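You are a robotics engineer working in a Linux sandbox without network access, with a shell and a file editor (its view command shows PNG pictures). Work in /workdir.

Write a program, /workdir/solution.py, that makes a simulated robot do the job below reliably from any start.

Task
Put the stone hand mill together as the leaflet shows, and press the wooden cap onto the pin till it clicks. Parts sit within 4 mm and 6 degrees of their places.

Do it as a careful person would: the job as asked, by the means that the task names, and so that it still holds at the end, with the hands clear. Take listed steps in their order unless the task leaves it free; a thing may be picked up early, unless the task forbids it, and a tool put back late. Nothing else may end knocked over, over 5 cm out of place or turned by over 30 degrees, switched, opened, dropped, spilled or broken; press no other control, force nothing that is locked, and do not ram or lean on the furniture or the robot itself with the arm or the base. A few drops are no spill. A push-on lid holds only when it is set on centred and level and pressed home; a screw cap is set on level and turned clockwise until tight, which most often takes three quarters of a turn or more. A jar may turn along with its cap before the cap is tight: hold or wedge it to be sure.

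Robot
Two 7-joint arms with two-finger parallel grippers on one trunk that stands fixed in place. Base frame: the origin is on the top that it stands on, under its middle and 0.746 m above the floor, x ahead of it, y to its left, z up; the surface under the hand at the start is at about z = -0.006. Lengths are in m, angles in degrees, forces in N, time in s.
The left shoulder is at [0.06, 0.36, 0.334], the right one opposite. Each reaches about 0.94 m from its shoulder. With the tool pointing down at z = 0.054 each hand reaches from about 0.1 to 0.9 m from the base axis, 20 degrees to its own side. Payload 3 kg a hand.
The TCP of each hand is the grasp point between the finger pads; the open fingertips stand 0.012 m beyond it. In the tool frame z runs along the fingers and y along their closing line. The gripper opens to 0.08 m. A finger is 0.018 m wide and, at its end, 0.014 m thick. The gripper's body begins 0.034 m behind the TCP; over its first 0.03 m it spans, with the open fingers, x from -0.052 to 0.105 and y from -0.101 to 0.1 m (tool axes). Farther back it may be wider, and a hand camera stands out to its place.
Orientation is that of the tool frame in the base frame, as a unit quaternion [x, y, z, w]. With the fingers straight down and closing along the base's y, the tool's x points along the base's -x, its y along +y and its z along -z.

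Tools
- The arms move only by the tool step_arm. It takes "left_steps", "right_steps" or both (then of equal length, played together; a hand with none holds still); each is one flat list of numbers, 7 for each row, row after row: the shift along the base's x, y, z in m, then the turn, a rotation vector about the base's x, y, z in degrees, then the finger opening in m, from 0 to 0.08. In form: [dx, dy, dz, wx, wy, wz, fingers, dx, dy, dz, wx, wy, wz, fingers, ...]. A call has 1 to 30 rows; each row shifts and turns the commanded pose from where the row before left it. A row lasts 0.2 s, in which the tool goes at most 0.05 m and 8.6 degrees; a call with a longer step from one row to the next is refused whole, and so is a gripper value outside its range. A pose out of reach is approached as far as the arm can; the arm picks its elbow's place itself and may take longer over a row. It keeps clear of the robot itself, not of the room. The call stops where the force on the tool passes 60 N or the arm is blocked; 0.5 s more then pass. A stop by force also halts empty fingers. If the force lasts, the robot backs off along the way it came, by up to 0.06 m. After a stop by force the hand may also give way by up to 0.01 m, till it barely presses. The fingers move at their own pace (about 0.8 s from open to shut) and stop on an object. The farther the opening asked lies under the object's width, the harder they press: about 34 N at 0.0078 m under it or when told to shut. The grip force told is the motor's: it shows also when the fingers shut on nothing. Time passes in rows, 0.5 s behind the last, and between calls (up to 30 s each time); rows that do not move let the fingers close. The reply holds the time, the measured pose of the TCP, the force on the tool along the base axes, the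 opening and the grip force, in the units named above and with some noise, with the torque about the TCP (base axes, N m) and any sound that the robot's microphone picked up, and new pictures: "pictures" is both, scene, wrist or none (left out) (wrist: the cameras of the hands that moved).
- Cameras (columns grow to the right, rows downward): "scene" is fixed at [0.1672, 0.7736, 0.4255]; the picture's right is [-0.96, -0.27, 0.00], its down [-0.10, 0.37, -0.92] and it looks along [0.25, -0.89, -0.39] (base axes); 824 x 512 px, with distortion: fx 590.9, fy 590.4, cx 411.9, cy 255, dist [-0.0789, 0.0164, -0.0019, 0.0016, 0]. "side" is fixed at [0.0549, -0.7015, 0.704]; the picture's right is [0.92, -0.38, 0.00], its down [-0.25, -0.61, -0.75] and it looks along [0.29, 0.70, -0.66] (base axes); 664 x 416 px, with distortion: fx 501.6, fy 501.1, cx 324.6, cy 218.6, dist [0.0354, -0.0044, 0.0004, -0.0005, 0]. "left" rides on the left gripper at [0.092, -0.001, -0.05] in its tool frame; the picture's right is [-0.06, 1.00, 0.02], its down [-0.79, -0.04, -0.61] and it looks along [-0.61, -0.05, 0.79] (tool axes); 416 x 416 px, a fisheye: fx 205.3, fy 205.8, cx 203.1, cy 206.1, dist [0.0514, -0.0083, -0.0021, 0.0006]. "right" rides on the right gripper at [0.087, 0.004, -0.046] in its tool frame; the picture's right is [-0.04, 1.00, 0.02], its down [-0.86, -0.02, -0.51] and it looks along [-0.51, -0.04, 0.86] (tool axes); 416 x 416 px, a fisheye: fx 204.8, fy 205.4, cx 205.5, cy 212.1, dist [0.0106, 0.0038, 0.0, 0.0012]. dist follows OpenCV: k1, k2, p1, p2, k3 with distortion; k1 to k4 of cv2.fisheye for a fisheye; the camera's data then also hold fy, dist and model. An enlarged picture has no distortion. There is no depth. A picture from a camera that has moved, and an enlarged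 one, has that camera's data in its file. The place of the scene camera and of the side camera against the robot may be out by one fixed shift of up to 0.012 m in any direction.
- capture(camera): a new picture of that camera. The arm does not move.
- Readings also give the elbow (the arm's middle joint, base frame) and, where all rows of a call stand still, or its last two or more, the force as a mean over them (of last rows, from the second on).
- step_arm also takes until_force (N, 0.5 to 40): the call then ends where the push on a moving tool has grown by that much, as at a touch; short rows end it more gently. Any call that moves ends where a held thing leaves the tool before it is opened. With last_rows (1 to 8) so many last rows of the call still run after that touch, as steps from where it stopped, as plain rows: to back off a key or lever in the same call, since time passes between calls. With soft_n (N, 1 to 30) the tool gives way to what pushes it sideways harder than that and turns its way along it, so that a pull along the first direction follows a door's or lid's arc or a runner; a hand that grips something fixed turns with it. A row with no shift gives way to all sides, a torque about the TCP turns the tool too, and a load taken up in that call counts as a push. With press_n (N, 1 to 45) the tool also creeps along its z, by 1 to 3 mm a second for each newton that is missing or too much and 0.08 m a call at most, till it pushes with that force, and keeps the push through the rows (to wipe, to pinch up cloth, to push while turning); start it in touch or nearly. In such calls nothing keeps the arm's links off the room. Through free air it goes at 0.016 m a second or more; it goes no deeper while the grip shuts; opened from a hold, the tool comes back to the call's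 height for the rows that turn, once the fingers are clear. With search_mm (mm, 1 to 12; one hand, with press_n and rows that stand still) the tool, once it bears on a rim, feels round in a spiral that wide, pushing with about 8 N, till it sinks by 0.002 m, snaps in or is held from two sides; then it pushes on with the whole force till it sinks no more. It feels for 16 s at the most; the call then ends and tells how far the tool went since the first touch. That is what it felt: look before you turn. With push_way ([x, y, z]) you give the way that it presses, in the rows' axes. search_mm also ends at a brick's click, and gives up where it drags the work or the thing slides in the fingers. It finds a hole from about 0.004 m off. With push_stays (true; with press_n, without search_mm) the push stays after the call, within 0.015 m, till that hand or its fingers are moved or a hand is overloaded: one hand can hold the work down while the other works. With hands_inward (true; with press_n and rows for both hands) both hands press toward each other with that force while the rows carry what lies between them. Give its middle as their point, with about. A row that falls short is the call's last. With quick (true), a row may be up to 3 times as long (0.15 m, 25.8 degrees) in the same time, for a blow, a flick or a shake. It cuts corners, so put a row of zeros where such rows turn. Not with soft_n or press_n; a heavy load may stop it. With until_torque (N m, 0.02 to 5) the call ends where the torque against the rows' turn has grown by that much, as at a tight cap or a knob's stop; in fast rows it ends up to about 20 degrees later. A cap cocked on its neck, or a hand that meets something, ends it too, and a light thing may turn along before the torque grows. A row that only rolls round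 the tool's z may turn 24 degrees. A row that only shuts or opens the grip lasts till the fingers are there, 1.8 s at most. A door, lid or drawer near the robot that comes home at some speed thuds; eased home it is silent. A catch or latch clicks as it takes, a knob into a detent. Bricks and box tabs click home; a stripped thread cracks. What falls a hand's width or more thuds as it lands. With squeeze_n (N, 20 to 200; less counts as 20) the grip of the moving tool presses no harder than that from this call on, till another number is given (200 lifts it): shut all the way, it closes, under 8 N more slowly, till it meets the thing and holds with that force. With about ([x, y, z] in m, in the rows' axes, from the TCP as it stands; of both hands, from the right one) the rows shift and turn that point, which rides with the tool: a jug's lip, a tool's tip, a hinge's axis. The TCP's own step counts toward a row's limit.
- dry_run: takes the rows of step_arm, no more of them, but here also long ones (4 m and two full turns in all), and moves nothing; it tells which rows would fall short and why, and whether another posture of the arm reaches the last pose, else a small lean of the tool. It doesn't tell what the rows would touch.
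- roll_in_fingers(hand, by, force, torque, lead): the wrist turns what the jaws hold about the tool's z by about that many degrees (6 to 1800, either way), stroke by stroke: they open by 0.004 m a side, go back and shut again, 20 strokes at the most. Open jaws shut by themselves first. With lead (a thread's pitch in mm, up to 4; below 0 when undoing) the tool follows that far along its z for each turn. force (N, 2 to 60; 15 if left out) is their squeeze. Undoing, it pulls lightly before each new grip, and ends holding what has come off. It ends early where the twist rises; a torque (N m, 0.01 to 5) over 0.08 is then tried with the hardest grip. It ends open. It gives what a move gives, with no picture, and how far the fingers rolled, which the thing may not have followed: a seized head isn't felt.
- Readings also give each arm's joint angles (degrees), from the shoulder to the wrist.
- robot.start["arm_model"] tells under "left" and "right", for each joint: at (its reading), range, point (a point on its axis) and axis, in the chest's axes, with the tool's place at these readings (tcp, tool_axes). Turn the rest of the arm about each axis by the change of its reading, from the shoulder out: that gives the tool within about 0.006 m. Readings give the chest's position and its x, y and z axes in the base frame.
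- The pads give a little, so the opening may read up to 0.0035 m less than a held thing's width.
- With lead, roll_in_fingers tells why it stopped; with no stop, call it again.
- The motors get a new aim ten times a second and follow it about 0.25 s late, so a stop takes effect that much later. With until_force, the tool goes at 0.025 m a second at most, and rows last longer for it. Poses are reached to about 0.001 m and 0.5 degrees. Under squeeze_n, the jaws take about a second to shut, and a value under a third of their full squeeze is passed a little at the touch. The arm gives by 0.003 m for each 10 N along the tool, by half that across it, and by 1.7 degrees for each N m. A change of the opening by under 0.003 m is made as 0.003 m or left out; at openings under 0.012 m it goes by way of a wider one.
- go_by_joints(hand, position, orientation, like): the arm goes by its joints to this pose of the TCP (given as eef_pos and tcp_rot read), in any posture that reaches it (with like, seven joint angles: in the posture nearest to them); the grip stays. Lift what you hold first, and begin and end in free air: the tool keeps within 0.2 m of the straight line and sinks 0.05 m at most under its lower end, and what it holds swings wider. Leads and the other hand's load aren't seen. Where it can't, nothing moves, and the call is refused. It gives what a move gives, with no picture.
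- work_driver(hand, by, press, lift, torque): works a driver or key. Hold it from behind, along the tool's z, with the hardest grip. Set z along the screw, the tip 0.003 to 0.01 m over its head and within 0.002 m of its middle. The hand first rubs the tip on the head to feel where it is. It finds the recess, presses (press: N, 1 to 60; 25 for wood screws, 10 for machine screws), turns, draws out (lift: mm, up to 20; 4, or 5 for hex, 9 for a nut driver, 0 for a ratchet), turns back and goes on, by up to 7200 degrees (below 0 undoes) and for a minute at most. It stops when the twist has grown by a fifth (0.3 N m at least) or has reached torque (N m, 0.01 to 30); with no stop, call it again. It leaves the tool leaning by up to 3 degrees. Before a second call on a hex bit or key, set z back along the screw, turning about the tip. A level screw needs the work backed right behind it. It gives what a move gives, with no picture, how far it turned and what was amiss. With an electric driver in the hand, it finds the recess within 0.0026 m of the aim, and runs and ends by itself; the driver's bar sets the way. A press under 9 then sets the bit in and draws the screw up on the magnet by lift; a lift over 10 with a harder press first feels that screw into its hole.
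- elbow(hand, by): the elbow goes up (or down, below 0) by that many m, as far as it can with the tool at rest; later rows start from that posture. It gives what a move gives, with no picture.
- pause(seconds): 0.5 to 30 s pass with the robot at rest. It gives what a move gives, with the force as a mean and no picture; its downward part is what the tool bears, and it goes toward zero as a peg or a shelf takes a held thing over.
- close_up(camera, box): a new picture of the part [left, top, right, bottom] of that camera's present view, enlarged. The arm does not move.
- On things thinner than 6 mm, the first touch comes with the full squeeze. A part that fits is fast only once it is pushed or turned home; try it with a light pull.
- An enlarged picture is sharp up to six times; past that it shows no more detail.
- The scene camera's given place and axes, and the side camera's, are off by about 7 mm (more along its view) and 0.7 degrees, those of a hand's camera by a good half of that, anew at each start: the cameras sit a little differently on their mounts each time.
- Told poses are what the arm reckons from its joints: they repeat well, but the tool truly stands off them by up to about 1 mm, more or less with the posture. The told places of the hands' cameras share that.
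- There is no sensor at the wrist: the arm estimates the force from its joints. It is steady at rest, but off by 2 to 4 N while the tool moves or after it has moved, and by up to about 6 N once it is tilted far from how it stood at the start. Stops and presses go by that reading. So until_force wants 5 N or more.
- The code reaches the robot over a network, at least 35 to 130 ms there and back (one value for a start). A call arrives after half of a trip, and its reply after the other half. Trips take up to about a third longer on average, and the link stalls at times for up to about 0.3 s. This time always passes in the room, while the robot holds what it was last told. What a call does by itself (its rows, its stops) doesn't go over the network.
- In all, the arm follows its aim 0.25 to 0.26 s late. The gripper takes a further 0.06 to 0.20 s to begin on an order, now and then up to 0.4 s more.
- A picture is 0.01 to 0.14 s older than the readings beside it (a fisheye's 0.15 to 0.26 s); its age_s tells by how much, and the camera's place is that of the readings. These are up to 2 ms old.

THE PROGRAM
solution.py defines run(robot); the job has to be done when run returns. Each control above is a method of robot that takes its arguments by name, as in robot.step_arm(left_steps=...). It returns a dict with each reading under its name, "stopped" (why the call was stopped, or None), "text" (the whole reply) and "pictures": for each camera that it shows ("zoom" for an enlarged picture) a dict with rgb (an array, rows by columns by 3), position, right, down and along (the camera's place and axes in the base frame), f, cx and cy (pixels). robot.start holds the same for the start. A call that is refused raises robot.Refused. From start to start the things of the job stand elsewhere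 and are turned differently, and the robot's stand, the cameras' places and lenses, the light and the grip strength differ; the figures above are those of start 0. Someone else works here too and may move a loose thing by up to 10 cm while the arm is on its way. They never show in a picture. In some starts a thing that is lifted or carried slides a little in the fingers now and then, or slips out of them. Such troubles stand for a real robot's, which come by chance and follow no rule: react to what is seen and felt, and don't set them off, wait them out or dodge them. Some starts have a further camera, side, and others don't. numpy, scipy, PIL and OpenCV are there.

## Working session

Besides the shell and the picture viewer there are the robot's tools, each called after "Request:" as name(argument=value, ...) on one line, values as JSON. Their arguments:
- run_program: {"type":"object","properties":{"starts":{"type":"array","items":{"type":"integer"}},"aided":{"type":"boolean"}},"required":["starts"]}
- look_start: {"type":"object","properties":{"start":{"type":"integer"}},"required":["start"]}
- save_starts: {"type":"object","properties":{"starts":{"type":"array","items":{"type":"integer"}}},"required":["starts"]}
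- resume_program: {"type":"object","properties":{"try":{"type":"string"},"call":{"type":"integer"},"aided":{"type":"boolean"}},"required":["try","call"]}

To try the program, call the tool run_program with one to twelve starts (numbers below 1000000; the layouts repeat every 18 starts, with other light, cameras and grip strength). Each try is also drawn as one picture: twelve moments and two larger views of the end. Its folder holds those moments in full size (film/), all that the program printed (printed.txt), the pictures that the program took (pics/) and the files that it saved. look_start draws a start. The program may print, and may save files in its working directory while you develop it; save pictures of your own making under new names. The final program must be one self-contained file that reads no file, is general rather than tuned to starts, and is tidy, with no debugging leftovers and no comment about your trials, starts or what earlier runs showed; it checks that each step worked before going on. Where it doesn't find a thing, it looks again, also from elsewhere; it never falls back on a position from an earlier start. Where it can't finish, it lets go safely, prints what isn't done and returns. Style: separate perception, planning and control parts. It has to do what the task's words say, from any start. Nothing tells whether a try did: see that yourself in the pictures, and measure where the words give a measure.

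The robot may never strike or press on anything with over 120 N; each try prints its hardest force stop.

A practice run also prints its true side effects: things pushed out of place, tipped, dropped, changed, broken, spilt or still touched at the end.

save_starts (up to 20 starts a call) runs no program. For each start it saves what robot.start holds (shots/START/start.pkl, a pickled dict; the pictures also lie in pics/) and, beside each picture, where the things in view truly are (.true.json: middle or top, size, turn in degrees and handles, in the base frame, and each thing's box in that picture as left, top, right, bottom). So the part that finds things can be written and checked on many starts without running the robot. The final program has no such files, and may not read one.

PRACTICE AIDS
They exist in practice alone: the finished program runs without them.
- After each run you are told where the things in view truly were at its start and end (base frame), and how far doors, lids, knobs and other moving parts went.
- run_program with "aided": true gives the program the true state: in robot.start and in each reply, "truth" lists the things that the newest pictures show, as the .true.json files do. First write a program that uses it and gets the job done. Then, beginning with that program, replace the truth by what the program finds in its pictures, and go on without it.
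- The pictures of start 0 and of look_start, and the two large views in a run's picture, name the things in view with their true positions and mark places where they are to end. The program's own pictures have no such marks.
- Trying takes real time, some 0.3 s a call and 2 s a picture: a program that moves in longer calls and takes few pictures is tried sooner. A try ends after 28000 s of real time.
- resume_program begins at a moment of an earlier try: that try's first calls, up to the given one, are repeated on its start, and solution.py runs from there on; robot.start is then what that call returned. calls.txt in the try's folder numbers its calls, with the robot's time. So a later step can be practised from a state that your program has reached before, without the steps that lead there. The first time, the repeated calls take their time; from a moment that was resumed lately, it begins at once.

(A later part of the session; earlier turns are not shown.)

```bash
cd /workdir && cat src/d_*.py | head -380
```

```text
# ======================================================================================
# Planning
# ======================================================================================

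UPPER_ARM, FOREARM, ELBOW_OFFSET, WRIST_LENGTH, WRIST_OFFSET = 0.316, 0.384, 0.0825, 0.207, 0.088
COLUMN_RADIUS, PLINTH_HEIGHT, SHOULDER_RADIUS, SELF_MARGIN = 0.078, 0.17, 0.065, 0.024
TRAVEL_HEIGHT = 0.125
WAY_DOWN = (0.14, 0.07, 0)
WORK_HALF_WIDTH = 0.57
MOST_LEAN = 72

# The costs above which a whole move, and a grip, are taken only if nothing else will do.
AWKWARD, SHAKY = 24, 9

# The parts in the leaflet's order, each with the part that carries it and its place on that part.
SEATS = {
    "pin": ("base", (0, 0, BORE_FLOOR)),
    "stone": ("base", (0, 0, BED_HEIGHT)),
    "bridge": ("stone", (0, 0, STONE_HEIGHT - SLOT_DEPTH)),
    "cap": ("base", (0, 0, BORE_FLOOR + PIN_SHOULDER)),
    "handle": ("stone", (0, HANDLE_OFFSET, STONE_HEIGHT - HANDLE_HOLE_DEPTH)),
}
MOST_SKEW = {"pin": 6, "stone": 1.5, "bridge": 4, "cap": 10, "handle": 5}
TAKERS = {"pin": ["base"], "stone": ["base"], "bridge": ["stone", "pin"], "cap": ["pin"], "handle": ["stone"]}


@dataclass(frozen=True)
class Stroke:
    """How a part goes in (mm): its way from the first touch, how short of home it is let go,
    how much shorter it may stop, and the push (N) that ends the stroke."""
    way: float
    short: float
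    allowance: float
    force: float = 8


STROKES = {"pin": Stroke(24, 0.5, 12), "stone": Stroke(47.6, 6, 3, force=18), "bridge": Stroke(27.6, 3.5, 3),
           "cap": Stroke(9, 0, 5), "handle": Stroke(HANDLE_HOLE_DEPTH, 0.5, 10)}


def signed_angle(a, b, about):
    return np.degrees(np.arctan2(dot(np.cross(a, b), about), dot(a, b)))


def barrier(value, easy, limit):
    """A cost that grows from zero at easy to four at the limit, and is infinite beyond it."""
    part = np.maximum((value - easy) / (limit - easy), 0)
    return np.where(part <= 1, 4 * part ** 2, np.inf)


def corner(a, b, opposite):
    """A triangle's angle (rad) between its sides a and b."""
    return np.arccos(np.clip((a * a + b * b - opposite ** 2) / (2 * a * b), -1, 1))


def away_from(thing, tool):
    """The level direction from a thing's middle to the hand."""
    return unit((origin(tool) - thing.middle) * (X + Y))


def is_among(pose, poses):
    """Whether the pose is much like one of the others."""
    return any(length((origin(pose) - origin(other)) / [1, 1, 4]) < 0.03 and length(turn_between(pose, other)) < 10
               for other in poses)


def mast_clearance(points):
    """The distance to the mast, which stands on a wide foot between the arms and leans back."""
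    radius = np.interp(points[:, 2], (0.1, 0.15), (0.08, 0.02 + SELF_MARGIN))
    return (length(points[:, :2] + np.outer(points[:, 2], (0.15, 0))) - radius).min()


class Limb:
    """How an arm moves and what room its hand takes up. A posture is a row of seven joint angles.

    barred lists the poses that the arm has failed to get to."""

    def __init__(self, shoulder, model, camera):
        self.shoulder, self.camera = shoulder, camera
        self.signs = np.where(np.arange(7) % 2, 1, np.sign(model["axis"][0][2]))
        low, high = model["range"][6]
        self.rolls = self.signs[6] * np.arange(low + 12, high - 12, 4)
        self.hand, self.wrist = hand_points(), wrist_points() * [1, self.signs[0], 1]
        self.camera_body = camera_points(origin(camera.told_mount))
        self.barred = []

    def bearing(self, point):
        return heading(point - self.shoulder)

    def tool(self, posture):
        links = [self.shoulder, 0 * Z, 0 * Z, (ELBOW_OFFSET, 0, UPPER_ARM), (-ELBOW_OFFSET, 0, FOREARM), 0 * Z,
                 (-WRIST_OFFSET, 0, WRIST_LENGTH)]
        pose = np.eye(4)
        for link, angle, joint in zip(links, posture * self.signs, (Z, Y, Z, Y, Z, Y, Z)):
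            pose = pose @ shift(link) @ turn(angle * joint)
        return pose

    def postures(self, tool, heights):
        """Rough postures and their strain, for the pose raised by each height and for each roll of the hand."""
        roll = np.radians(self.rolls)[:, None]
        hinge = np.sin(roll) * tool[:3, 0] + np.cos(roll) * tool[:3, 1]
        wrist = (origin(tool) - self.shoulder - WRIST_LENGTH * axis(tool) + np.array(heights)[:, None, None] * Z
                 + WRIST_OFFSET * (np.cos(roll) * tool[:3, 0] - np.sin(roll) * tool[:3, 1]))
        reach, ahead = length(wrist)[..., None], unit(wrist)
        upper, fore = np.hypot(UPPER_ARM, ELBOW_OFFSET), np.hypot(FOREARM, ELBOW_OFFSET)
        rise = corner(upper, reach, fore) + np.arctan(ELBOW_OFFSET / UPPER_ARM)
        fall = corner(fore, reach, upper) + np.arctan(ELBOW_OFFSET / FOREARM)

        # The elbow has to swing round the line to the wrist till the forearm stands square to the hinge.
        normal = np.cross(ahead, hinge)
        aside = dot(ahead, hinge) / np.tan(fall) / np.maximum(length(normal)[..., None], 1e-6)
        normal, aside = unit(normal), np.clip(aside, -1, 1)
        elbow = aside * np.cross(normal, ahead) + np.sqrt(1 - aside ** 2) * normal * np.sign(normal[..., 2:])
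        elbow_axis, forearm = np.cross(elbow, ahead), np.cos(fall) * ahead - np.sin(fall) * elbow

        out = length(wrist[..., :2])[..., None]
        bend = np.degrees(rise + fall)
        twist, flex = signed_angle(elbow_axis, hinge, forearm), signed_angle(forearm, axis(tool), hinge)
        bearing = np.degrees(np.arctan2(wrist[..., 1:2], wrist[..., :1]))
        stoop = np.degrees(np.arctan2(out, wrist[..., 2:]) - rise)
        strain = (barrier(np.abs(elbow_axis[..., 2:]), 0, 0.3) + barrier(np.abs(aside), 0.8, 0.99)
                  + barrier(bend, 163, 172) + barrier(bend, 125, 45) + barrier(out, 0.23, 0.198)
                  + barrier(np.abs(twist), 0, 152) + barrier(flex, -8, -26) + (roll / 2.5) ** 2)
        angles = np.broadcast_arrays(bearing, stoop, 0, bend, twist, flex, self.rolls[:, None])
        return np.concatenate(angles, -1) * self.signs, strain[..., 0]

    def stances(self, tool, heights):
        """The easiest rough postures for the pose, raised by each height in turn, and their strain."""
        postures, strain = self.postures(tool, heights)
        best = strain.max(0).argmin()
        return postures[:, best], np.inf if is_among(tool, self.barred) else strain[:, best].max()

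    def stance(self, tool, heights=(0,)):
        """The same for the last height alone."""
        postures, strain = self.stances(tool, heights)
        return postures[-1], strain

    def settle(self, tool, near, same_roll):
        """The posture that reaches the pose exactly and lies nearest to the given one."""
        def errors(posture):
            pose = self.tool(posture)
            return [*(origin(pose) - origin(tool)) / MM, *turn_between(tool, pose) * 4,
                    *(posture - near) * [0.01, 0.01, 0.01, 0.01, 0.01, 0.01, 0.01 + 0.1 * same_roll]]
        return least_squares(errors, near, method="lm", xtol=1e-4).x

    def body(self, posture):
        """Points on the hand (less its fingers), its camera and the wrist, in the tool frame."""
        flex, roll = (posture * self.signs)[5:]
        wrist = turn(-roll * Z) @ shift([WRIST_OFFSET, 0, -WRIST_LENGTH]) @ turn(-flex * Y)
        return np.concatenate([self.hand, self.camera_body, apply(wrist, self.wrist)])

    def aim(self, target, distance, twist, pitch, line):
        """The tool pose whose camera has the target at this distance along a line of sight of its own."""
        pose = turn(self.bearing(target) * Z) @ turn(pitch * Y) @ turn(twist * Z) @ FINGERS_DOWN
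        return shift(target - apply(pose @ self.camera.mount, unit(line) * distance)) @ pose


class Scene:
    """What is known of the table and the things on it.

    dead_ends lists poses of parts from which no hand could take them further."""

    def __init__(self, shoulders, midline):
        self.columns = np.array(shoulders)[:, :2]
        self.things, self.dead_ends = {}, []
        self.table, self.scale, self.midline = 0.0, 1.0, midline

    @property
    def free_height(self):
        """The height above which only things that are already known can be met."""
        return self.table + (TRAVEL_HEIGHT if "leaflet" in self.things else SHAPES["leaflet"].height * MM + 0.03)

    @property
    def far_edge(self):
        """The leaflet stands at the back of the table; a wall may follow right behind it."""
        leaflet = self.things.get("leaflet")
        return leaflet.pose[0, 3] + leaflet.shape.high[0] * MM if leaflet else 0.7

    def add(self, *things):
        self.things.update((thing.kind, thing) for thing in things)

    def others(self, *kinds):
        return [thing for kind, thing in self.things.items() if kind not in kinds]

    def column_clearance(self, points):
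        return length(points[:, None, :2] - self.columns).min(initial=np.inf) - COLUMN_RADIUS

    def clearance(self, points, *ignored, enough=0.03):
        """The least distance from the points to the table, its edges, the robot's columns and the things."""
        least = min(enough, points[:, 2].min() - self.table, self.far_edge - points[:, 0].max(),
                    WORK_HALF_WIDTH - np.abs(points[:, 1] - self.midline).max(),
                    self.column_clearance(points), mast_clearance(points))
        for thing in self.others(*ignored):
            near = points[length(points - thing.middle) < thing.extent + least]
            least = thing.distance(near).min(initial=least)
        return least

    def spots(self, levels=(0,)):
        """A grid over the work area, at these heights above the table (nominal millimetres)."""
        grid = lattice(np.arange(CELL, self.far_edge - CELL, CELL),
                       self.midline + span_of(WORK_HALF_WIDTH - CELL / 2, CELL),
                       self.table + np.array(levels) * self.scale * MM)
        return grid[length(grid[:, None, :2] - self.columns).min(1) > COLUMN_RADIUS]

    def resting_spots(self):
        """Where a loose part may rest: on the table, on a board, or on the mill."""
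        base = self.things["base"]
        high = self.spots((BORE_FLOOR, BED_HEIGHT, BED_HEIGHT + STONE_HEIGHT - 4, BORE_FLOOR + PIN_SHOULDER))
        return np.concatenate([self.spots((0, BOARD_SIZE[2])), high[length((high - base.middle)[:, :2]) < 0.11]])

    def is_over_bed(self, thing):
        return length((thing.middle - self.things["base"].middle)[:2]) < STONE_RADIUS * self.scale * MM

    def is_round_pin(self, stone):
        return length(origin(stone.pose) - origin(self.seat("stone"))) < EYE_RADIUS * stone.mm

    def seat(self, kind):
        """The pose that a part has in the finished mill."""
        carrier, place = SEATS[kind]
        return self.things[carrier].pose @ shift(np.array(place) * self.scale * MM)

    def is_seated(self, kind):
        if kind not in self.things or SEATS[kind][0] not in self.things:
            return False
        thing = self.things[kind]
        goal = thing.at(self.seat(kind))
        skew = thing.tilt
        if kind == "bridge":
            skew = min(angle_between(sign * thing.pose[:3, 0], goal.pose[:3, 0]) for sign in (1, -1))
        return length((thing.middle - goal.middle) / [4, 4, 3]) < MM and skew < MOST_SKEW[kind]

    def is_capped(self):
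        """Whether the cap sits on the pin's tip, pressed home or not."""
        cap = self.things.get("cap")
        if cap is None:
            return False
        offset = origin(cap.pose) - origin(self.seat("cap"))
        return length(offset[:2]) < 4 * MM and abs(offset[2]) < 12 * MM and cap.tilt < 15

    def seated_poses(self, thing):
        if thing.kind == "bridge":
            turns = [0 * Z, 180 * Z, 180 * X, 180 * Y]
        elif thing.kind == "stone" and self.is_round_pin(thing):
            turns = [(heading(thing.pose[:3, 0]) - heading(self.seat("stone")[:3, 0])) * Z]
        else:
            turns = [angle * Z for angle in range(0, 360, 15)]
        seated = thing.at(self.seat(thing.kind))
        return [seated.moved(turn_about(seated.middle, seated.pose[:3, :3] @ degrees)) for degrees in turns]


def arm_clearance(scene, limb, tool, posture, *ignored):
    """The room round the hand, its camera and the wrist, less the margin that the robot keeps from itself."""
    body = apply(tool, limb.body(posture))
    other_shoulder = limb.shoulder * [1, -1, 1] + np.outer([-1, 0, 1], SHOULDER_RADIUS * Y)
    return min(scene.clearance(body, *ignored), scene.column_clearance(apply(tool, limb.hand)) - SELF_MARGIN,
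               scene.column_clearance(body[body[:, 2] < PLINTH_HEIGHT]) - SELF_MARGIN / 2,
               length(body[:, None] - other_shoulder).min() - SHOULDER_RADIUS - SELF_MARGIN / 2)


def joint_line(postures, step):
    """Postures on the way through the given ones, between which no big joint turns by more than the step."""
    for start, end in zip(postures, postures[1:]):
        count = int(np.abs((end - start) / [1, 1, 1, 1, 2, 2, 2]).max() / step) + 1
        yield from np.linspace(start, end, count + 1)[1:]


def crossing(scene, limb, posture, goal, carried, sink=0.0):
    """Postures that lead over the things, from straight above the hand to straight above the goal.

    carried are the points of the fingers and their load, in the tool frame; sink tells how much
    lower than the goal the hand is to go later. Gives None if there is no such way."""
    def room(posture):
        tool = limb.tool(posture)
        return min(arm_clearance(scene, limb, tool, posture), scene.clearance(apply(tool, carried)),
                   apply(tool, points)[:, 2].min() - scene.free_height + 0.022)

    def ways(first, last):
        yield [first, last]
        halfway = limb.tool((first + last) / 2)
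        inward = (origin(start) + origin(goal)) / 2 - origin(halfway) - 0.04 * X
        via = limb.settle(shift(inward * (X + Y)) @ halfway, (first + last) / 2, False)
        if limb.stance(limb.tool(via))[1] < np.inf:
            yield [first, via, last]

    start, points = limb.tool(posture), np.concatenate([limb.hand, limb.camera_body, carried])
    for floor in scene.free_height + np.arange(0, 0.25, 0.025):
        up, down = (max(floor - apply(pose, points)[:, 2].min(), 0) for pose in (start, goal))
        (_, at_goal, above), strain = limb.stances(goal, (-sink, 0, down))
        if strain == np.inf or arm_clearance(scene, limb, goal, at_goal) < 0:
            break
        first = limb.settle(shift(up * Z) @ start, posture, False)
        last = limb.settle(shift(down * Z) @ goal, above, True)
        needed = min(room(first) - 2 * MM, room(last) - 2 * MM, 0.012)
        for way in ways(first, last):
            if all(room(between) > needed for between in joint_line(way, 3)):
                return way
    return None


def viewpoints(scene, limb, target, distance, twist, pitch, rise):
    """Poses above the things to look at the target from; those most like the wish come first.

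    rise tells how far above the picture's middle the target is to appear."""
    changes = lattice((1, 1.2, 1.45, 1.75), range(-40, 41, 8), (0, 0.35, -0.35, 0.7, -0.7))
    for factor, change, aside in sorted(changes, key=lambda change: np.abs(change) @ (30, 1, 50)):
        pose = limb.aim(target, factor * distance, twist, np.clip(pitch + change, -35, 48), Z + aside * X - rise * Y)
        posture, strain = limb.stance(pose)
        lowest = apply(pose, np.concatenate([limb.body(posture), finger_points(WIDE_OPEN)]))[:, 2].min()
        if strain < 3 and lowest > scene.free_height and arm_clearance(scene, limb, pose, posture) > 0.02:
            yield pose


def lookout(scene, limb, entry, load, gap):
    """A pose above the entry and to one side of it, from which the load hides little of what is to take it."""
    def merit(pose):
        view, held = limb.camera.preview(pose, gap), load.moved(pose)
        posture, strain = limb.stance(pose)
        if strain == np.inf or arm_clearance(scene, limb, pose, posture) < 5 * MM:
            return -np.inf
        shares = [view.shows(landmarks(scene.things[name], load.kind), [held, *scene.others(name)]).mean()
                  for name in TAKERS[load.kind]]
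        return min(shares) - length(origin(pose) - origin(entry)) / 0.1

    offsets = [apply(turn(angle * Z), distance * X) for distance in (0.012, 0.025, 0.04) for angle in range(0, 360, 45)]
    return max((shift(offset + 0.012 * Z) @ entry for offset in [0 * Z, *offsets]), key=merit)


def landmarks(taker, kind):
    """Points on a thing that have to be in view when a part of this kind is fitted to it."""
    centre, radius = {"base": (BOSS_HEIGHT * Z, 12), "pin": ((PIN_LENGTH - 6) * Z, 5),
                      "stone": (STONE_HEIGHT * Z, 30)}[taker.kind]
    if kind == "handle":
        centre, radius = centre + HANDLE_OFFSET * Y, HANDLE_HOLE_RADIUS
    elif kind == "stone":
        centre, radius = BED_HEIGHT * Z, STONE_RADIUS
    return apply(taker.pose, ring(centre, radius) * taker.mm)


@dataclass(frozen=True, eq=False)
class Grip:
    """A tool pose in which the fingers close on a part, and the part as it lies once they have closed."""
    tool: np.ndarray
    held: Thing
    width: float
    opening: float
    cost: float


@dataclass(frozen=True, eq=False)
class Plan:
    """A move of a part by one hand, into its seat (final) or to another place."""
    side: str
    grip: Grip
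    goal: Thing
    cost: float
    final: bool = False

    @property
    def is_drag(self):
        return self.grip.opening == 0

    @property
    def end(self):
        return self.goal.pose @ inverse(self.grip.held.pose) @ self.grip.tool


# How much wider than a part the fingers stand as they come down round it: as a rule, and in a tight spot.
PLAY, TIGHT_PLAY = 12 * MM, 5 * MM

# Where a round part may be pinched: the height and the diameter there (mm), and what that costs.
WAISTS = {"pin": [(46, 10, 0), (52, 10, 0.5), (38, 10, 2), (20, 14, 3), (8, 14, 4), (58, 10, 5), (1, 14, 7)],
          "cap": [(9, 26, 0), (12, 26, 0.5)],
          "handle": [(70, 27, 0), (62, 27, 0.5), (48, 25, 2), (80, 26, 3), (34, 24, 4.5), (12, 16, 7)]}

# Where on a pad the part may bear (along the tool's x and z, in mm), and what that costs.
PAD_CONTACTS = [(0, 1, 0), (0, 6, 0.3), (0, 8, 0.6), (4, 8, 1.2), (-4, 8, 1.2), (6, 9, 3), (-6, 9, 3)]


def closing_on(line, up=Z):
    """The most nearly upright tool orientation that closes along the line."""
```

```bash
cd /workdir && cat src/d_*.py | tail -n +381
```

```text
    pose = np.eye(4)
    across = unit(np.cross(up, line))
    pose[:3, :3] = np.column_stack([across, line, np.cross(across, line)])
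    return pose


def stone_grips(scene, stone):
    """One finger goes into the eye and one against the rim, clear of the slots.

    To bear the stone the fingers have to reach far down its wall; beside the pin only their tips have room."""
    wall, top = (STONE_RADIUS - EYE_RADIUS) * stone.mm + 2 * MM, stone.on_axis(STONE_HEIGHT)
    depth, opening, to_pin = min(STONE_HEIGHT * stone.mm - 4 * MM, 26 * MM), wall + PLAY, 0 * Z
    if scene.is_round_pin(stone):
        depth, opening = np.interp(stone.scale, (0.93, 1.05), (8.5, 10)) * MM, wall + 4 * MM
        to_pin = origin(scene.seat("stone")) - origin(stone.pose)
    for side, slant, sign in itertools.product((90, 270), range(-30, 31, 10), (1, -1)):
        out = (stone.pose @ turn((side + slant) * Z))[:3, 0]
        place = top + out * (STONE_RADIUS * stone.mm - wall / 2) + axis(stone.pose) * (FINGERTIP - depth)
        if to_pin @ out < MM:
            yield Grip(shift(place) @ closing_on(sign * out, axis(stone.pose)), stone, wall, opening, (slant / 25) ** 2)


def skewed(thing, point, line, width, obstacles):
    """Ways to close on a long part askew: the pads turn it till it lies flat against them.

    Gives the part as it then lies, the closing line, the opening needed, and the cost."""
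    step = 11 if thing.kind == "cap" else 22
    for skew in [0] if thing.is_tall else range(-44, 45, step):
        angle, motion = np.radians(abs(skew)), turn_about(point, skew * Z)
        if thing.moved(motion).overlap(obstacles) < thing.overlap(obstacles) + 0.002:
            opening = width / np.cos(angle) + PAD_WIDTH * np.tan(angle) + PLAY
            yield thing.moved(motion), motion[:3, :3] @ line, opening, abs(skew) / 5


def bar_pinches(bar, obstacles):
    long_way, wide_way, up = bar.pose[:3, :3].T
    faces = [face for face in (wide_way, up) if abs(face[2]) < 0.72]
    for face, offset in itertools.product(faces, (0, 12, -12, 29, -29)):
        point, across = bar.middle + offset * bar.mm * long_way, unit(face - face[2] * Z)
        width = (abs(across @ wide_way) * BRIDGE_SIZE[1] + abs(across @ up) * BRIDGE_SIZE[2]) * bar.mm
        righted = bar.moved(turn_about(point, swing(face, across)))
        for held, line, opening, cost in skewed(righted, point, across, width, obstacles):
            for back, sign in itertools.product(np.outer((3, -3, 6, -6), np.cross(line, held.pose[:3, 0])), (1, -1)):
                if back[2] > -1:
                    yield Grip(shift(point + back * MM) @ closing_on(sign * line), held, BRIDGE_SIZE[1] * bar.mm,
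                               opening, cost + (offset / 20) ** 2 + 1.5 * (length(back) - 3))


def round_pinches(thing, obstacles):
    def pinches(point, width, closings, cost):
        for (held, line, opening, extra), sign in itertools.product(closings, (1, -1)):
            yield Grip(shift(point) @ closing_on(sign * line), held, width, opening, cost + extra)

    along = unit(axis(thing.pose) * (X + Y))
    for height, diameter, cost in WAISTS[thing.kind]:
        point, width = thing.on_axis(height), diameter * thing.mm
        if 10 < thing.tilt < 170:
            closings = skewed(thing, point, np.cross(along, Z), width, obstacles)
        else:
            closings = [(thing, (thing.pose @ turn(yaw * Z))[:3, 0], width + PLAY, 0) for yaw in range(0, 180, 15)]
        yield from pinches(point, width, closings, cost)
    if abs(thing.tilt - 90) < (22 if thing.kind == "cap" else 12):
        span, level = thing.shape.height * thing.mm, levelled(thing)
        yield from pinches(thing.middle, span, skewed(level, thing.middle, along, span, obstacles), 5)


def grips(scene, thing):
    if thing.kind == "stone":
        return list(stone_grips(scene, thing))
    pinches = list((bar_pinches if thing.kind == "bridge" else round_pinches)(thing, scene.others(thing.kind)))
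    pinches += [replace(pinch, opening=pinch.opening - PLAY + TIGHT_PLAY, cost=pinch.cost + 4) for pinch in pinches]
    return [replace(pinch, tool=pinch.tool @ turn(pitch * Y) @ shift(-np.array([x, 0, z]) * MM), cost=pinch.cost + cost)
            for pinch in pinches if pinch.opening <= WIDE_OPEN for pitch in range(-55, 56, 11)
            for x, z, cost in PAD_CONTACTS if x == 0 or abs(pitch) > 20]


def lean_cost(tool, most_lean=MOST_LEAN):
    lean = angle_between(axis(tool), -Z)
    return (lean / 22) ** 2 if lean < most_lean else np.inf


def posture_cost(limb, tool):
    """How awkward it is for the arm to come down to a pose; infinite where it cannot."""
    return lean_cost(tool) + limb.stance(tool, WAY_DOWN)[1]


def crowding_cost(scene, limb, tool, opening, thing):
    """How close the hand comes to anything on its way down to a pose where it holds the thing."""
    heights = 0, 0.015, 0.04, 0.07, TRAVEL_HEIGHT
    way = [shift(height * Z) @ tool for height in heights]
    fingers = np.concatenate([apply(pose, finger_points(round(opening, 3))) for pose in way[:-1]])
    ignored = ("stone", "pin") if thing.kind == "stone" else (thing.kind,)
    cost = barrier(scene.clearance(fingers, *ignored, enough=6 * MM) / MM, 6, 1)
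    if cost == np.inf or thing.distance(apply(tool, limb.hand)).min() < 3 * MM:
        return np.inf
    room = np.inf
    for pose, posture in zip(way, limb.stances(tool, heights)[0]):
        room = min(room, arm_clearance(scene, limb, pose, posture, thing.kind) / MM)
        if room < 0:
            break
    return (cost + barrier(room, 15, 5)) / 2.5


def best_plan(scene, limbs, thing, goals, most_lean, most_cost):
    """The best way to take the thing to one of the goals in one grip; None if there is none.

    Cheap estimates are refined only while they lead the queue."""
    def easiest_goals(side, hold):
        alike = side, *hold[:3, :3].round(2).flat, *(origin(hold) / 0.03).round()
        if alike not in rankings:
            upright = np.flatnonzero(-goal_ups @ axis(hold) > np.cos(np.radians(most_lean)))
            rankings[alike] = sorted((posture_cost(limbs[side], goals[i].pose @ hold), i) for i in upright)[:24]
        return rankings[alike]

    def refinements(side, grip):
        limb, hold = limbs[side], inverse(grip.held.pose) @ grip.tool
        least = lean_cost(goals[np.argmin(goal_ups @ axis(hold))].pose @ hold, most_lean)
        yield grip.cost + lean_cost(grip.tool) + least, None
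        cost = grip.cost + posture_cost(limb, grip.tool)
        yield cost + least, None
        cost += crowding_cost(scene, limb, grip.tool, grip.opening, thing)
        yield cost + least, None
        best = Plan(side, grip, thing, np.inf)
        for estimate, i in easiest_goals(side, hold):
            if cost + estimate + 1 >= best.cost:
                break
            yield cost + estimate, None
            end = goals[i].pose @ hold
            total = cost + posture_cost(limb, end) + crowding_cost(scene, limb, end, grip.opening, goals[i])
            best = min(best, Plan(side, grip, goals[i], total), key=lambda plan: plan.cost)
        yield best.cost, best

    goal_ups, rankings = np.array([goal.pose[2, :3] for goal in goals]), {}
    queue = [(grip.cost, i, None, refinements(side, grip))
             for i, (side, grip) in enumerate(itertools.product(limbs, grips(scene, thing)))]
    heapq.heapify(queue)
    while goals and queue and queue[0][0] < most_cost:
        _, i, plan, steps = heapq.heappop(queue)
        if plan:
            return plan
        cost, plan = next(steps)
        if cost < most_cost:
            heapq.heappush(queue, (cost, i, plan, steps))
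    return None


def free_spots(scene, limbs, thing):
    """Free places on the table or on the plain board; those that are roomy and easy to reach come first."""
    footprint = np.concatenate([ring(0 * Z, part * (thing.extent + 0.01)) for part in (0.1, 0.5, 1)])
    grid = lattice(np.arange(0.19, scene.far_edge - 0.1, 0.025), scene.midline + span_of(0.46, 0.025), [scene.table])
    board = scene.things.get("board")
    if board:
        on_board = board.distance(grid[:, None] + footprint + 5 * MM * Z).max(1) < 0
        grid[on_board, 2] += board.shape.height * board.mm
    spots = np.array([spot for spot in grid if scene.clearance(spot + footprint + 6 * MM * Z, thing.kind) > 4 * MM])
    headroom = np.min([other.distance(spots + 0.08 * Z) for other in scene.others(thing.kind)], 0)
    to_edges = np.minimum(scene.far_edge - spots[:, 0], WORK_HALF_WIDTH - np.abs(spots[:, 1] - scene.midline))
    crowding = np.maximum([(0.12 - headroom) / 0.02, (0.28 - to_edges) / 0.04, (0.26 - spots[:, 0]) / 0.03], 0).sum(0)
    for limb in itertools.cycle(limbs.values()):
        if crowding.min() == np.inf:
            return
        spot = spots[np.argmin(crowding + ((length((spots - limb.shoulder)[:, :2]) - 0.33) / 0.08) ** 2)]
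        crowding[length(spots - spot) < 0.06] = np.inf
        yield spot


def levelled(thing):
    """The part in the nearest attitude in which it can rest on a level top."""
    ways = [*thing.pose[:3, :3].T] if thing.kind == "bridge" else [axis(thing.pose)]
    if thing.can_roll:
        ways = [unit(Z - axis(thing.pose)[2] * axis(thing.pose))]
    up = max(ways, key=lambda way: abs(way[2]))
    return thing.moved(turn_about(thing.middle, swing(up * np.sign(up[2]), Z)))


def resting_poses(attitudes, spots):
    return [attitude.moved(turn(yaw * Z)).set_down(spot)
            for attitude in attitudes for spot in spots for yaw in range(0, 360, 20)]


def handier_attitudes(thing):
    """The attitudes that are a quarter turn at most away, and closer to the one that the part has in the mill."""
    def turned(direction, to):
        # Beside the low cap the hand has no room for a whole quarter turn; the cap tips the rest of the way.
        angle = min(angle_between(direction, to), 77 if thing.kind == "cap" else 180)
        return thing.moved(turn_about(thing.middle, angle * unit(swing(direction, to))))

    long_way, _, up = thing.pose[:3, :3].T
    if thing.kind == "bridge":
        # The hand is too wide to roll the bridge over near the table, so it goes by way of standing on end.
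        way = long_way if abs(up[2]) < 0.7 and abs(long_way[2]) < 0.7 else up
        return [turned(sign * way, Z) for sign in (1, -1) if sign * way[2] > -0.5]
    if thing.tilt > 160:
        return [turned(up, (thing.pose @ turn(yaw * Z))[:3, 0]) for yaw in range(0, 360, 60)]
    return [turned(up, up * (X + Y) if thing.tilt > 100 else Z)]


def turning_leans(thing):
    """How far the hand may lean as it takes a part for a quarter turn; below zero its camera is on top.

    The camera is underneath at one end of that turn, and leaves room for much lean only beside a tall part."""
    if thing.is_tall:
        return [45]
    return {"bridge": [-45], "cap": [-55 if thing.tilt > 135 else -33]}.get(thing.kind, [-45, 22])


def is_handy(scene, limbs, thing):
    """Whether a hand can lean in from the side from which the part gets its next quarter turn."""
    for attitude, limb, lean in itertools.product(handier_attitudes(thing), limbs.values(), turning_leans(thing)):
        rotation = turn_between(thing.pose, attitude.pose)
        if length(rotation) < 45:
            return True
        line, setback = unit(rotation), min(thing.extent / 2, 0.03)
        tool = shift(thing.middle) @ turn(-abs(lean) * line) @ closing_on(np.sign(lean) * line) @ shift(-setback * Z)
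        posture, strain = limb.stance(tool, WAY_DOWN)
        if thing.kind == "bridge":
            strain += limb.stance(tool @ turn(180 * Z), WAY_DOWN)[1] - 3
        if strain < 4 and arm_clearance(scene, limb, shift(0.01 * Z) @ tool, posture, thing.kind) > 0.012:
            return True
    return False


def staging_poses(scene, limbs, thing, attitudes):
    """Poses in which the part would lie handily, at the best few spots that have any."""
    choices = ([goal for goal in resting_poses(attitudes, [spot])
                if not is_among(goal.pose, scene.dead_ends) and is_handy(scene, limbs, levelled(goal))]
               for spot in free_spots(scene, limbs, thing))
    return sum(itertools.islice(filter(None, choices), 8), [])


# The room that a hand needs round a low part: heights, and the radius at each (mm).
HAND_ROOM = [(4, 15), (12, 22), (26, 28), (55, 60), (60, 105)]


def summits(thing):
    """Points on top of a low part on which a fingertip can bear."""
    if thing.kind == "bridge":
        top = np.array([*thing.middle[:2], thing.surface()[:, 2].max()])
        return [top + offset * thing.mm * thing.pose[:3, 0] * (X + Y) for offset in (0, 30, -30)]
    if not thing.can_roll:
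        return [thing.middle + thing.shape.height * thing.mm / 2 * Z]
    return [thing.on_axis(height) + diameter * thing.mm / 2 * Z
            for height, diameter, _ in WAISTS[thing.kind] if diameter > 1.7 * thing.shape.radius and height > 5]


def drags(scene, thing):
    """Ways to draw a part out of a tight spot under the shut fingertips, each as a grip and a goal.

    A part that rolls goes only half as far as the fingers, which have to stop before they run off it."""
    def hindrance(offset):
        return sum(np.mean(other.distance(room + offset) < 0) for other in others)

    others, outline = scene.others(thing.kind), thing.surface()[::7] * (X + Y) + thing.foot[2] * Z
    room = np.concatenate([outline + point * MM for height, radius in HAND_ROOM for point in ring(height * Z, radius)])
    ahead, before = heading(axis(thing.pose) if thing.can_roll else thing.pose[:3, 0]), hindrance(0 * Z)
    across = thing.can_roll * apply(turn(ahead * Z), Y)
    for angle, lead in itertools.product(range(0, 360, 30), (-6 * MM, 0, 6 * MM)):
        way = apply(turn((ahead + angle) * Z), X)
        lag = (way @ across) * across / 2
        stroke = min(0.04, (PAD_WIDTH / 2 + MM - lead) / max(length(lag), 0.01))
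        goal, after = thing.moved(shift(stroke * (way - lag))), hindrance(stroke * (way - lag))
        if after < 0.95 * before and goal.overlap(others) < thing.overlap(others) + 0.002:
            for summit, yaw in itertools.product(summits(thing), range(0, 360, 30)):
                tool = shift(summit + lead * way + FINGERTIP * Z) @ turn((ahead + yaw) * Z) @ FINGERS_DOWN
                yield Grip(tool, thing.moved(shift(-stroke * lag)), 0, 0, 20 * after / before), goal


def best_drag(scene, limbs, thing):
    """The drag that wins the most room with the least awkward hand; None if there is none."""
    best, least = None, np.inf
    for (grip, goal), side in itertools.product(sorted(drags(scene, thing), key=lambda drag: drag[0].cost), limbs):
        plan = Plan(side, grip, goal, grip.cost + posture_cost(limbs[side], grip.tool))
        if plan.cost < least:
            cost = plan.cost + sum(crowding_cost(scene, limbs[side], tool, 0, thing) for tool in (grip.tool, plan.end))
            if cost < least:
                best, least = replace(plan, cost=cost), cost
    return best


def next_move(scene, limbs, thing):
    """The plan that takes a part into its seat, or else to a place from which it can be taken further."""
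    def staged(attitudes, most_cost):
        return best_plan(scene, limbs, thing, staging_poses(scene, limbs, thing, attitudes), 62, most_cost)

    lifted = shift(STROKES[thing.kind].short * thing.mm * Z)
    seats = [goal.moved(lifted) for goal in scene.seated_poses(thing)]
    most_lean, most_cost = (47, 10) if thing.kind == "bridge" else (MOST_LEAN, AWKWARD)
    direct = best_plan(scene, limbs, thing, seats, most_lean, most_cost)
    if direct:
        return replace(direct, final=True)
    if thing.kind == "stone" and scene.is_round_pin(thing):
        return None
    plan = staged(handier_attitudes(thing), AWKWARD)
    if plan:
        return plan
    scene.dead_ends.append(thing.pose)
    plan = staged([levelled(thing)], 2 * AWKWARD)
    if thing.kind == "stone" or thing.is_tall or (plan and plan.grip.cost < SHAKY):
        return plan
    return best_drag(scene, limbs, thing) or plan
```

```bash
cd /workdir && cat src/f_*.py src/c_*.py
```

```text
class Fitter:
    """Picks the parts up and puts them in their places."""

    def __init__(self, crew):
        self.crew, self.scene = crew, crew.scene

    def go(self, arm, goal, sink):
        if not self.crew.travel(arm, goal, sink):
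            arm.give_up(goal, f"the {arm.side} arm cannot get to its work")

    def choose(self, thing):
        """The best move for the part to which, and through which, its arm finds a way."""
        for _ in range(12):
            plan = next_move(self.scene, self.crew.limbs, thing)
            if plan is None:
                break
            arm, fingers = self.crew.arms[plan.side], finger_points(round(plan.grip.opening, 3))
            there = crossing(self.scene, arm.limb, arm.posture, plan.grip.tool, fingers)
            loaded = np.concatenate([fingers, to_local(plan.grip.tool, plan.grip.held.surface())])
            if there and crossing(self.scene, arm.limb, there[-1], plan.end, loaded):
                return plan
            arm.limb.barred.append(plan.end if there else plan.grip.tool)
        raise Trouble(f"there is no way to take hold of the {thing.kind}")

    def confirm(self, arm, thing, tolerance):
        """Check that the part still lies in its place, as far as it can be seen from where the hand is."""
        view, others = arm.look(thing.surface(), 0.012), self.scene.others(thing.kind)
        if len(visible_outline(thing, view, others)[0]) < 30:
            return thing
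        seen = track(thing, view, others)
        if seen.score < 0.4 or length(seen.middle - thing.middle) > tolerance:
            raise Trouble(f"the {thing.kind} is no longer where it was")
        return seen

    def grasp(self, arm, thing, grip):
        hold, settling = inverse(thing.pose) @ grip.tool, inverse(thing.pose) @ grip.held.pose
        tips = apply(grip.tool, finger_points(round(grip.opening, 3)))[:, 2].min()
        height = thing.surface()[:, 2].max() + 0.012 - tips
        arm.set_fingers(grip.opening)
        self.go(arm, shift(height * Z) @ grip.tool, height)
        thing = self.confirm(arm, thing, 6 * MM)
        arm.glide(shift(height * Z) @ thing.pose @ hold)
        arm.creep([thing.pose @ hold])
        if not arm.is_at(thing.pose @ hold, 2.5 * MM):
            arm.give_up(grip.tool, f"the fingers did not get down beside the {thing.kind}")
        thing = self.confirm(arm, thing, 3 * MM)
        arm.set_fingers(0)
        if not 0.6 < arm.gap / grip.width < 1.5:
            arm.set_fingers(grip.opening)
            arm.give_up(grip.tool, f"the fingers did not close on the {thing.kind}")
        arm.load, arm.load_gap = thing.at(inverse(arm.pose) @ thing.pose @ settling), arm.gap

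    def lift(self, arm):
        """Lift the gripped part a little and look at it; one that hangs badly goes straight down again."""
        start, load = arm.command, arm.load
        arm.rise(0.008, TOUCH_SPEED)
        arm.rise(0.022)
        del self.scene.things[load.kind]
        if not self.sees_load(arm) or length(arm.load.middle - load.middle) > 0.012 or arm.gap < 0.8 * arm.load_gap:
            self.lower(arm, start)
            raise Trouble(f"the {load.kind} did not sit well in the fingers")

    def sees_load(self, arm):
        """See how the part sits in the fingers. Tells whether it could be made out."""
        view = arm.look(apply(arm.pose, arm.load.surface()), 0.008)
        held = find_held(arm.load.moved(arm.pose), view, self.scene.others())
        if held.score > FAINT:
            arm.load = held.moved(inverse(arm.pose))
        return held.score > FAINT

    def release(self, arm):
        """Open the fingers a little and draw them up clear of the part."""
        thing, arm.load = arm.load.moved(arm.pose), None
        self.scene.add(thing)
        if thing.kind == "stone":
            arm.opening = arm.gap + 3.5 * MM
            arm.play([shift(MM * away_from(thing, arm.pose)) @ arm.command] * 4)
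        else:
            arm.set_fingers(arm.gap + 10 * MM)
        tips = apply(arm.pose, finger_points(round(arm.gap, 3)))[:, 2].min()
        arm.rise(0.012, 2 * TOUCH_SPEED)
        arm.rise(max(thing.surface()[:, 2].max() - tips, 0.02))

    def lower(self, arm, tool):
        """Let the held part down, till it touches or the hand is at the pose, and let it go."""
        arm.creep([tool], 20 if arm.load.kind == "stone" else 6)
        self.release(arm)

    def set_down(self, arm, goal):
        """Put the held part down on the table."""
        self.go(arm, shift(HOVER * Z) @ goal.pose @ inverse(arm.load.pose), HOVER)
        if self.sees_load(arm):
            arm.glide(shift(0.012 * Z) @ goal.pose @ inverse(arm.load.pose))
        self.lower(arm, goal.pose @ inverse(arm.load.pose))

    def put_away(self, arm):
        """Get rid of the held part: on a free spot of the table, or else on whatever lies below it."""
        held = arm.load.moved(arm.pose)
        goals = resting_poses([held], list(free_spots(self.scene, {arm.side: arm.limb}, held))[:4])
        tools = [goal.pose @ inverse(arm.load.pose) for goal in goals]
        costs = [posture_cost(arm.limb, tool) + crowding_cost(self.scene, arm.limb, tool, arm.gap + 0.01, goal)
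                 for goal, tool in zip(goals, tools)]
        for i in np.argsort(costs)[:10]:
            if costs[i] < np.inf and self.crew.travel(arm, shift(HOVER * Z) @ tools[i], HOVER):
                self.set_down(arm, goals[i])
                return
        self.lower(arm, shift((self.scene.table - apply(arm.pose, arm.carried())[:, 2].min()) * Z) @ arm.command)

    def sight(self, arm, kind):
        """Measure, past the held part, the things that are to take it."""
        scene = self.scene
        held = arm.load.moved(arm.pose)
        for name in TAKERS[kind]:
            thing = scene.things[name]
            if name == "pin":
                view = arm.look(thing.on_axis(PIN_SHOULDER)[None], 0.022)
            else:
                view = arm.look(thing.surface(), 0.004)
            seen = track(thing, view, [held, *scene.others(name)])
            if seen.score < 0.4:
                raise Trouble(f"the {name} is not where it was")
            scene.add(seen)

    def way_in(self, arm, goal):
        """The tool poses that lead the held part from just above its first touch to its place."""
        stroke, short = STROKES[goal.kind].way, STROKES[goal.kind].short
        tool = goal.pose @ inverse(arm.load.pose)
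        up = goal.mm * Z
        if goal.kind == "stone":
            aside = 10.5 * MM * away_from(goal, tool)
            offsets = [aside + (stroke + 3) * up, aside + short * up]
        elif goal.kind in ("bridge", "cap"):
            to_tip = (self.scene.things["pin"].on_axis(PIN_LENGTH) - goal.middle) * (X + Y)
            offsets = [to_tip + (stroke + 3) * up, to_tip + (stroke - 7) * up]
            offsets += [(SLOT_DEPTH + 3) * up, short * up] if goal.kind == "bridge" else []
        else:
            offsets = [(stroke + 3) * up, short * up]
        return [shift(offset) @ tool for offset in offsets]

    def insert(self, arm, goal):
        """Lead the held part into its place and let it go; where it catches, look again and feel for the way."""
        kind, stroke = goal.kind, STROKES[goal.kind]
        variant = inverse(self.scene.seat(kind)) @ goal.pose
        for _ in range(4):
            pose = lookout(self.scene, arm.limb, self.way_in(arm, goal)[0], arm.load, arm.gap)
            self.go(arm, pose, 0.015 + stroke.way * MM)
            self.sight(arm, kind)
            if not self.sees_load(arm):
                raise Trouble(f"the {kind} cannot be made out in the fingers")
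            goal = goal.at(self.scene.seat(kind) @ variant)
            entry, *way = self.way_in(arm, goal)
            arm.glide(entry)
            arm.creep(way, stroke.force)
            if kind != "stone" and arm.pose[2, 3] - way[-1][2, 3] > stroke.allowance * MM:
                arm.stay(3, press_n=8, search_mm=4, push_way=[0, 0, -1])
                arm.creep([shift(min(way[-1][2, 3] - arm.pose[2, 3], 0) * Z) @ arm.command], 6)
            if arm.pose[2, 3] - way[-1][2, 3] < stroke.allowance * MM:
                self.release(arm)
                return
            arm.rise(entry[2, 3] - arm.pose[2, 3] + 5 * MM)
        raise Trouble(f"the {kind} does not go into its place")

    def centre_stone(self, arm, goal):
        """The stone was set on off centre, to leave room for the finger beside the pin: ease it down over the boss."""
        tool = goal.pose @ inverse(arm.load.pose)
        aside, outward = (arm.load.moved(arm.pose).middle - goal.middle) * (X + Y), MM * away_from(goal, tool)
        above = (BOSS_HEIGHT - BED_HEIGHT + 2) * goal.mm * Z
        arm.creep([shift(offset) @ tool for offset in (aside + above, 4 * outward + above, 0.8 * outward)], 25)
        self.release(arm)

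    def drag(self, arm, plan):
        """Draw a part out of a tight spot under the shut fingertips."""
        arm.set_fingers(0)
        self.go(arm, shift(0.015 * Z) @ plan.grip.tool, 0.02)
        arm.limb.barred.append(plan.grip.tool)
        if arm.creep([shift(-6 * MM * Z) @ plan.grip.tool], 6):
            raise Trouble(f"the fingers did not meet the {plan.goal.kind}")
        arm.follow([shift(origin(plan.end) - origin(plan.grip.tool)) @ arm.command], TOUCH_SPEED, press_n=6)
        self.scene.add(plan.goal)
        arm.rise(0.03)

    def advance(self, kind):
        """Take the part to the mill, or else to a place on the table where it lies more handily. Tells which it was."""
        thing = self.scene.things[kind]
        plan = self.choose(thing)
        arm, seated = self.crew.arms[plan.side], plan.goal.moved(shift(-STROKES[kind].short * thing.mm * Z))
        if plan.is_drag:
            self.drag(arm, plan)
            return False
        self.grasp(arm, thing, plan.grip)
        if kind == "stone" and self.scene.is_round_pin(thing):
            self.centre_stone(arm, seated)
        elif plan.final:
            self.lift(arm)
            self.insert(arm, seated)
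        else:
            self.lift(arm)
            self.set_down(arm, plan.goal)
        return plan.final

    def press_cap(self):
        """Press the cap home with shut fingers, harder and harder till it clicks."""
        cap = self.scene.things["cap"]
        top = cap.on_axis(cap.shape.height)
        for arm, twist in itertools.product(self.crew.nearest_first(top), (0, 50, -50)):
            tool = shift(top + FINGERTIP * Z) @ turn((arm.limb.bearing(top) + twist) * Z) @ FINGERS_DOWN
            arm.set_fingers(0)
            if self.crew.travel(arm, shift(8 * MM * Z) @ tool, 0.02):
                break
        else:
            raise Trouble("no hand can get above the cap")
        if arm.creep([shift(-0.012 * Z) @ tool]):
            raise Trouble("the fingers did not meet the cap")
        for force in (18, 32, 45):
            arm.stay(6, press_n=force)
            if self.crew.heard_click():
                break
        else:
            arm.follow([shift(-3 * MM * Z) @ arm.command], TOUCH_SPEED / 4, until_force=7)
        arm.rise(0.03)


class Job:
    """Takes the leaflet's steps in their order and sees that each has worked before the next."""

    MOST_ROUNDS, MOST_TROUBLES = 60, 16

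    def __init__(self, robot):
        self.crew = Crew(robot)
        self.scene, self.scout, self.fitter = self.crew.scene, Scout(self.crew), Fitter(self.crew)
        self.setbacks = Trouble, robot.Refused
        self.stock_taken = self.cap_pressed = self.in_doubt = False

    def open_steps(self):
        return [kind for kind in SEATS if not self.scene.is_seated(kind) or (kind == "cap" and not self.cap_pressed)]

    def free_hands(self):
        for arm in self.crew.arms.values():
            if arm.load:
                self.fitter.put_away(arm)

    def do_step(self, kind):
        if not self.stock_taken:
            self.crew.raise_hands()
            self.scout.take_stock()
            self.stock_taken, self.in_doubt = True, False
        if self.in_doubt or kind not in self.scene.things:
            self.free_hands()
            self.crew.raise_hands()
            self.scout.locate(kind)
            self.scout.review()
            self.in_doubt = False
        elif kind == "cap" and self.scene.is_capped():
            self.fitter.press_cap()
            self.cap_pressed = True
            self.scout.review()
        elif self.fitter.advance(kind):
            self.scout.review()
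        else:
            self.scout.locate(kind)

    def assemble(self):
        troubles = 0
        for _ in range(self.MOST_ROUNDS):
            if not self.open_steps() or troubles == self.MOST_TROUBLES:
                return
            try:
                self.do_step(self.open_steps()[0])
            except self.setbacks as trouble:
                print(f"Trouble: {trouble}.")
                self.in_doubt = True
                troubles += 1

    def withdraw(self):
        try:
            self.free_hands()
            for arm in self.crew.arms.values():
                self.crew.park(arm)
        except self.setbacks as trouble:
            print(f"Trouble: {trouble}.")

    def report(self):
        for kind in self.open_steps():
            print(f"Not done: the {kind} is not home.")
        if self.cap_pressed and not self.crew.heard_click():
            print("Not done: the cap was not heard to click.")
        elif not self.open_steps():
            print("The mill is assembled.")


def run(robot):
    job = Job(robot)
    job.assemble()
    job.withdraw()
    job.report()
# How each thing may rest: its tilt, and the turns to try with it (degrees).
ATTITUDES = {
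    "base": [(0, [0])],
    "stone": [(0, range(0, 180, 15))],
    "pin": [(0, [0]), (90, range(0, 360, 10))],
    "bridge": [(0, range(0, 180, 8)), (10, range(0, 360, 10)), (90, range(0, 90, 30))],
    "cap": [(0, [0]), (90, range(0, 360, 60)), (180, [0])],
    "handle": [(0, [0]), (86, range(0, 360, 10))],
    "board": [(0, range(0, 90, 3))],
    "leaflet": [(0, range(-24, 25, 2))],
}
SIZES = np.arange(0.88, 1.13, 0.04)
CELL = 0.06
CERTAIN, RECOGNISED, STILL_THERE, FAINT = 0.68, 0.55, 0.42, 0.35


def doubted(thing, obstacles):
    """The thing with its score lowered as far as it cuts into others."""
    return replace(thing, score=thing.score - thing.overlap(obstacles))


def candidates(kind, scales, spots, views, obstacles=(), count=1):
    """The likeliest places of a thing that rests near one of the spots, the best first."""
    guesses = [Thing(kind, turn(yaw * Z) @ turn(tilt * Y), scale).set_down(0 * Z)
               for scale in scales for tilt, yaws in ATTITUDES[kind] for yaw in yaws]
    steps = span_of(CELL / 2, 3 * MM)
    found = sweep(guesses, spots, lattice(steps, steps, [0]), views, obstacles)[:150]
    return distinct(best_first(doubted(thing, obstacles) for thing in found), 0.02, count)


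def look_alikes(thing):
    """The thing in those poses that are hard to tell apart from afar."""
    turns = {
        "stone": [0 * Z, 180 * Z],
        "pin": [0 * X, 180 * X],
        "handle": [0 * X, 180 * X],
        "bridge": [angle * X for angle in range(0, 180, 30)],
        "cap": [0 * X, 180 * X, *(apply(turn(angle * Z), 90 * X) for angle in range(0, 360, 60))],
        "rack": [angle * Z for angle in range(0, 360, 90)],
    }.get(thing.kind, [0 * Z])
    return [thing.moved(turn_about(thing.middle, thing.pose[:3, :3] @ degrees)) for degrees in turns]


def refine(guess, views, obstacles):
    """The exact pose of a thing that lies within a centimetre of the guess, from close views."""
    freedom = SLIDING if guess.kind == "base" else FREE
    rough = fit(guess, views, freedom, 6 * MM, obstacles)
    starts = [guess, *(rough.moved(shift(step * axis(rough.pose))) for step in span_of(freedom[2] / 2, 5 * MM))]
    return best_first(doubted(fit(start, views, freedom, 3 * MM, obstacles), obstacles) for start in starts)[0]


def identify(guess, views, obstacles):
    """The same for a thing that may also lie another way round, or somewhat farther off."""
    found = [refine(thing, views, obstacles) for thing in look_alikes(guess)]
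    if best_first(found)[0].score < CERTAIN:
        coarse = [view.coarsened() for view in views]
        for other in candidates(guess.kind, [guess.scale], [guess.foot], coarse, obstacles):
            found += [refine(thing, views, obstacles) for thing in look_alikes(other)]
    return best_first(found)[0]


def overview(views, spots):
    """The base and the leaflet, roughly; nothing unless both are seen."""
    found = candidates("base", SIZES, spots, views) + candidates("leaflet", [1.0], spots, views)
    return found if len(found) == 2 and found[0].score > 0.46 and found[1].score > 0.38 else []


def measure_base(face, views):
    """The base, with its size, from close views and a first guess at the middle of its face."""
    guesses = [Thing("base", shift(face - BED_HEIGHT * scale * MM * Z), scale) for scale in SIZES]
    best = best_first([fit(guess, views[:3], LEVEL_AND_SIZE, 6 * MM) for guess in guesses])[0]
    return fit(best, views, LEVEL_AND_SIZE, 2 * MM)


def find_board(views, spots, scale, obstacles):
    """The board that lies near one of the spots, with sockets or without; nothing if none is seen."""
    found = candidates("board", [scale], spots, views, obstacles)
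    if not found:
        return []
    racks = [fit(rack, views, SLIDING) for rack in look_alikes(replace(found[0], kind="rack"))]
    racks = best_first(racks)
    if racks[0].score > racks[-1].score + 0.06 and racks[0].score > 0.36:
        return racks[:1]
    near = spots[length(spots - found[0].middle) < 1.5 * CELL]
    return [board for board in candidates("board", SIZES, near, views, obstacles) if board.score > 0.43]


def track(thing, view, obstacles):
    """A thing that may have slid a little since it was measured."""
    return best_first([fit(thing, [view], TRACKED, reach * MM, obstacles) for reach in (1.5, 3, 6)])[0]


def find_held(thing, view, obstacles):
    """A part between the fingers, where it may have slid along the pads or turned about their line.

    One view hardly tells such a turn from a slide, so a large slip is believed only where it fits clearly better."""
    def best_fit(starts, reaches, slide, swivel):
        give = 0.1 if thing.kind in ("stone", "bridge") else 0.01
        freedom = (slide, 1 * MM, slide, give, swivel, give, 0)
        return best_first(fit(start, [view], freedom, reach * MM, obstacles, view.tool)
                          for start in starts for reach in reaches)[0]

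    firm, slipped = best_fit([thing], (2, 5), 1 * MM, 0.005), best_fit([thing], (2, 5), 4 * MM, 0.2)
    if max(firm.score, slipped.score) < CERTAIN:
        sag = 8 * X if thing.kind == "stone" else 15 * Y
        starts = [thing.moved(view.tool @ shift(np.array([x, 0, z]) * MM) @ turn(sign * sag) @ inverse(view.tool))
                  for x, z, sign in lattice((-6, 0, 6), (0, 6), (-1, 0, 1))]
        slipped = best_first([slipped, best_fit(starts, (5,), 4 * MM, 0.2)])[0]
    return slipped if slipped.score > firm.score + 0.08 else firm
```

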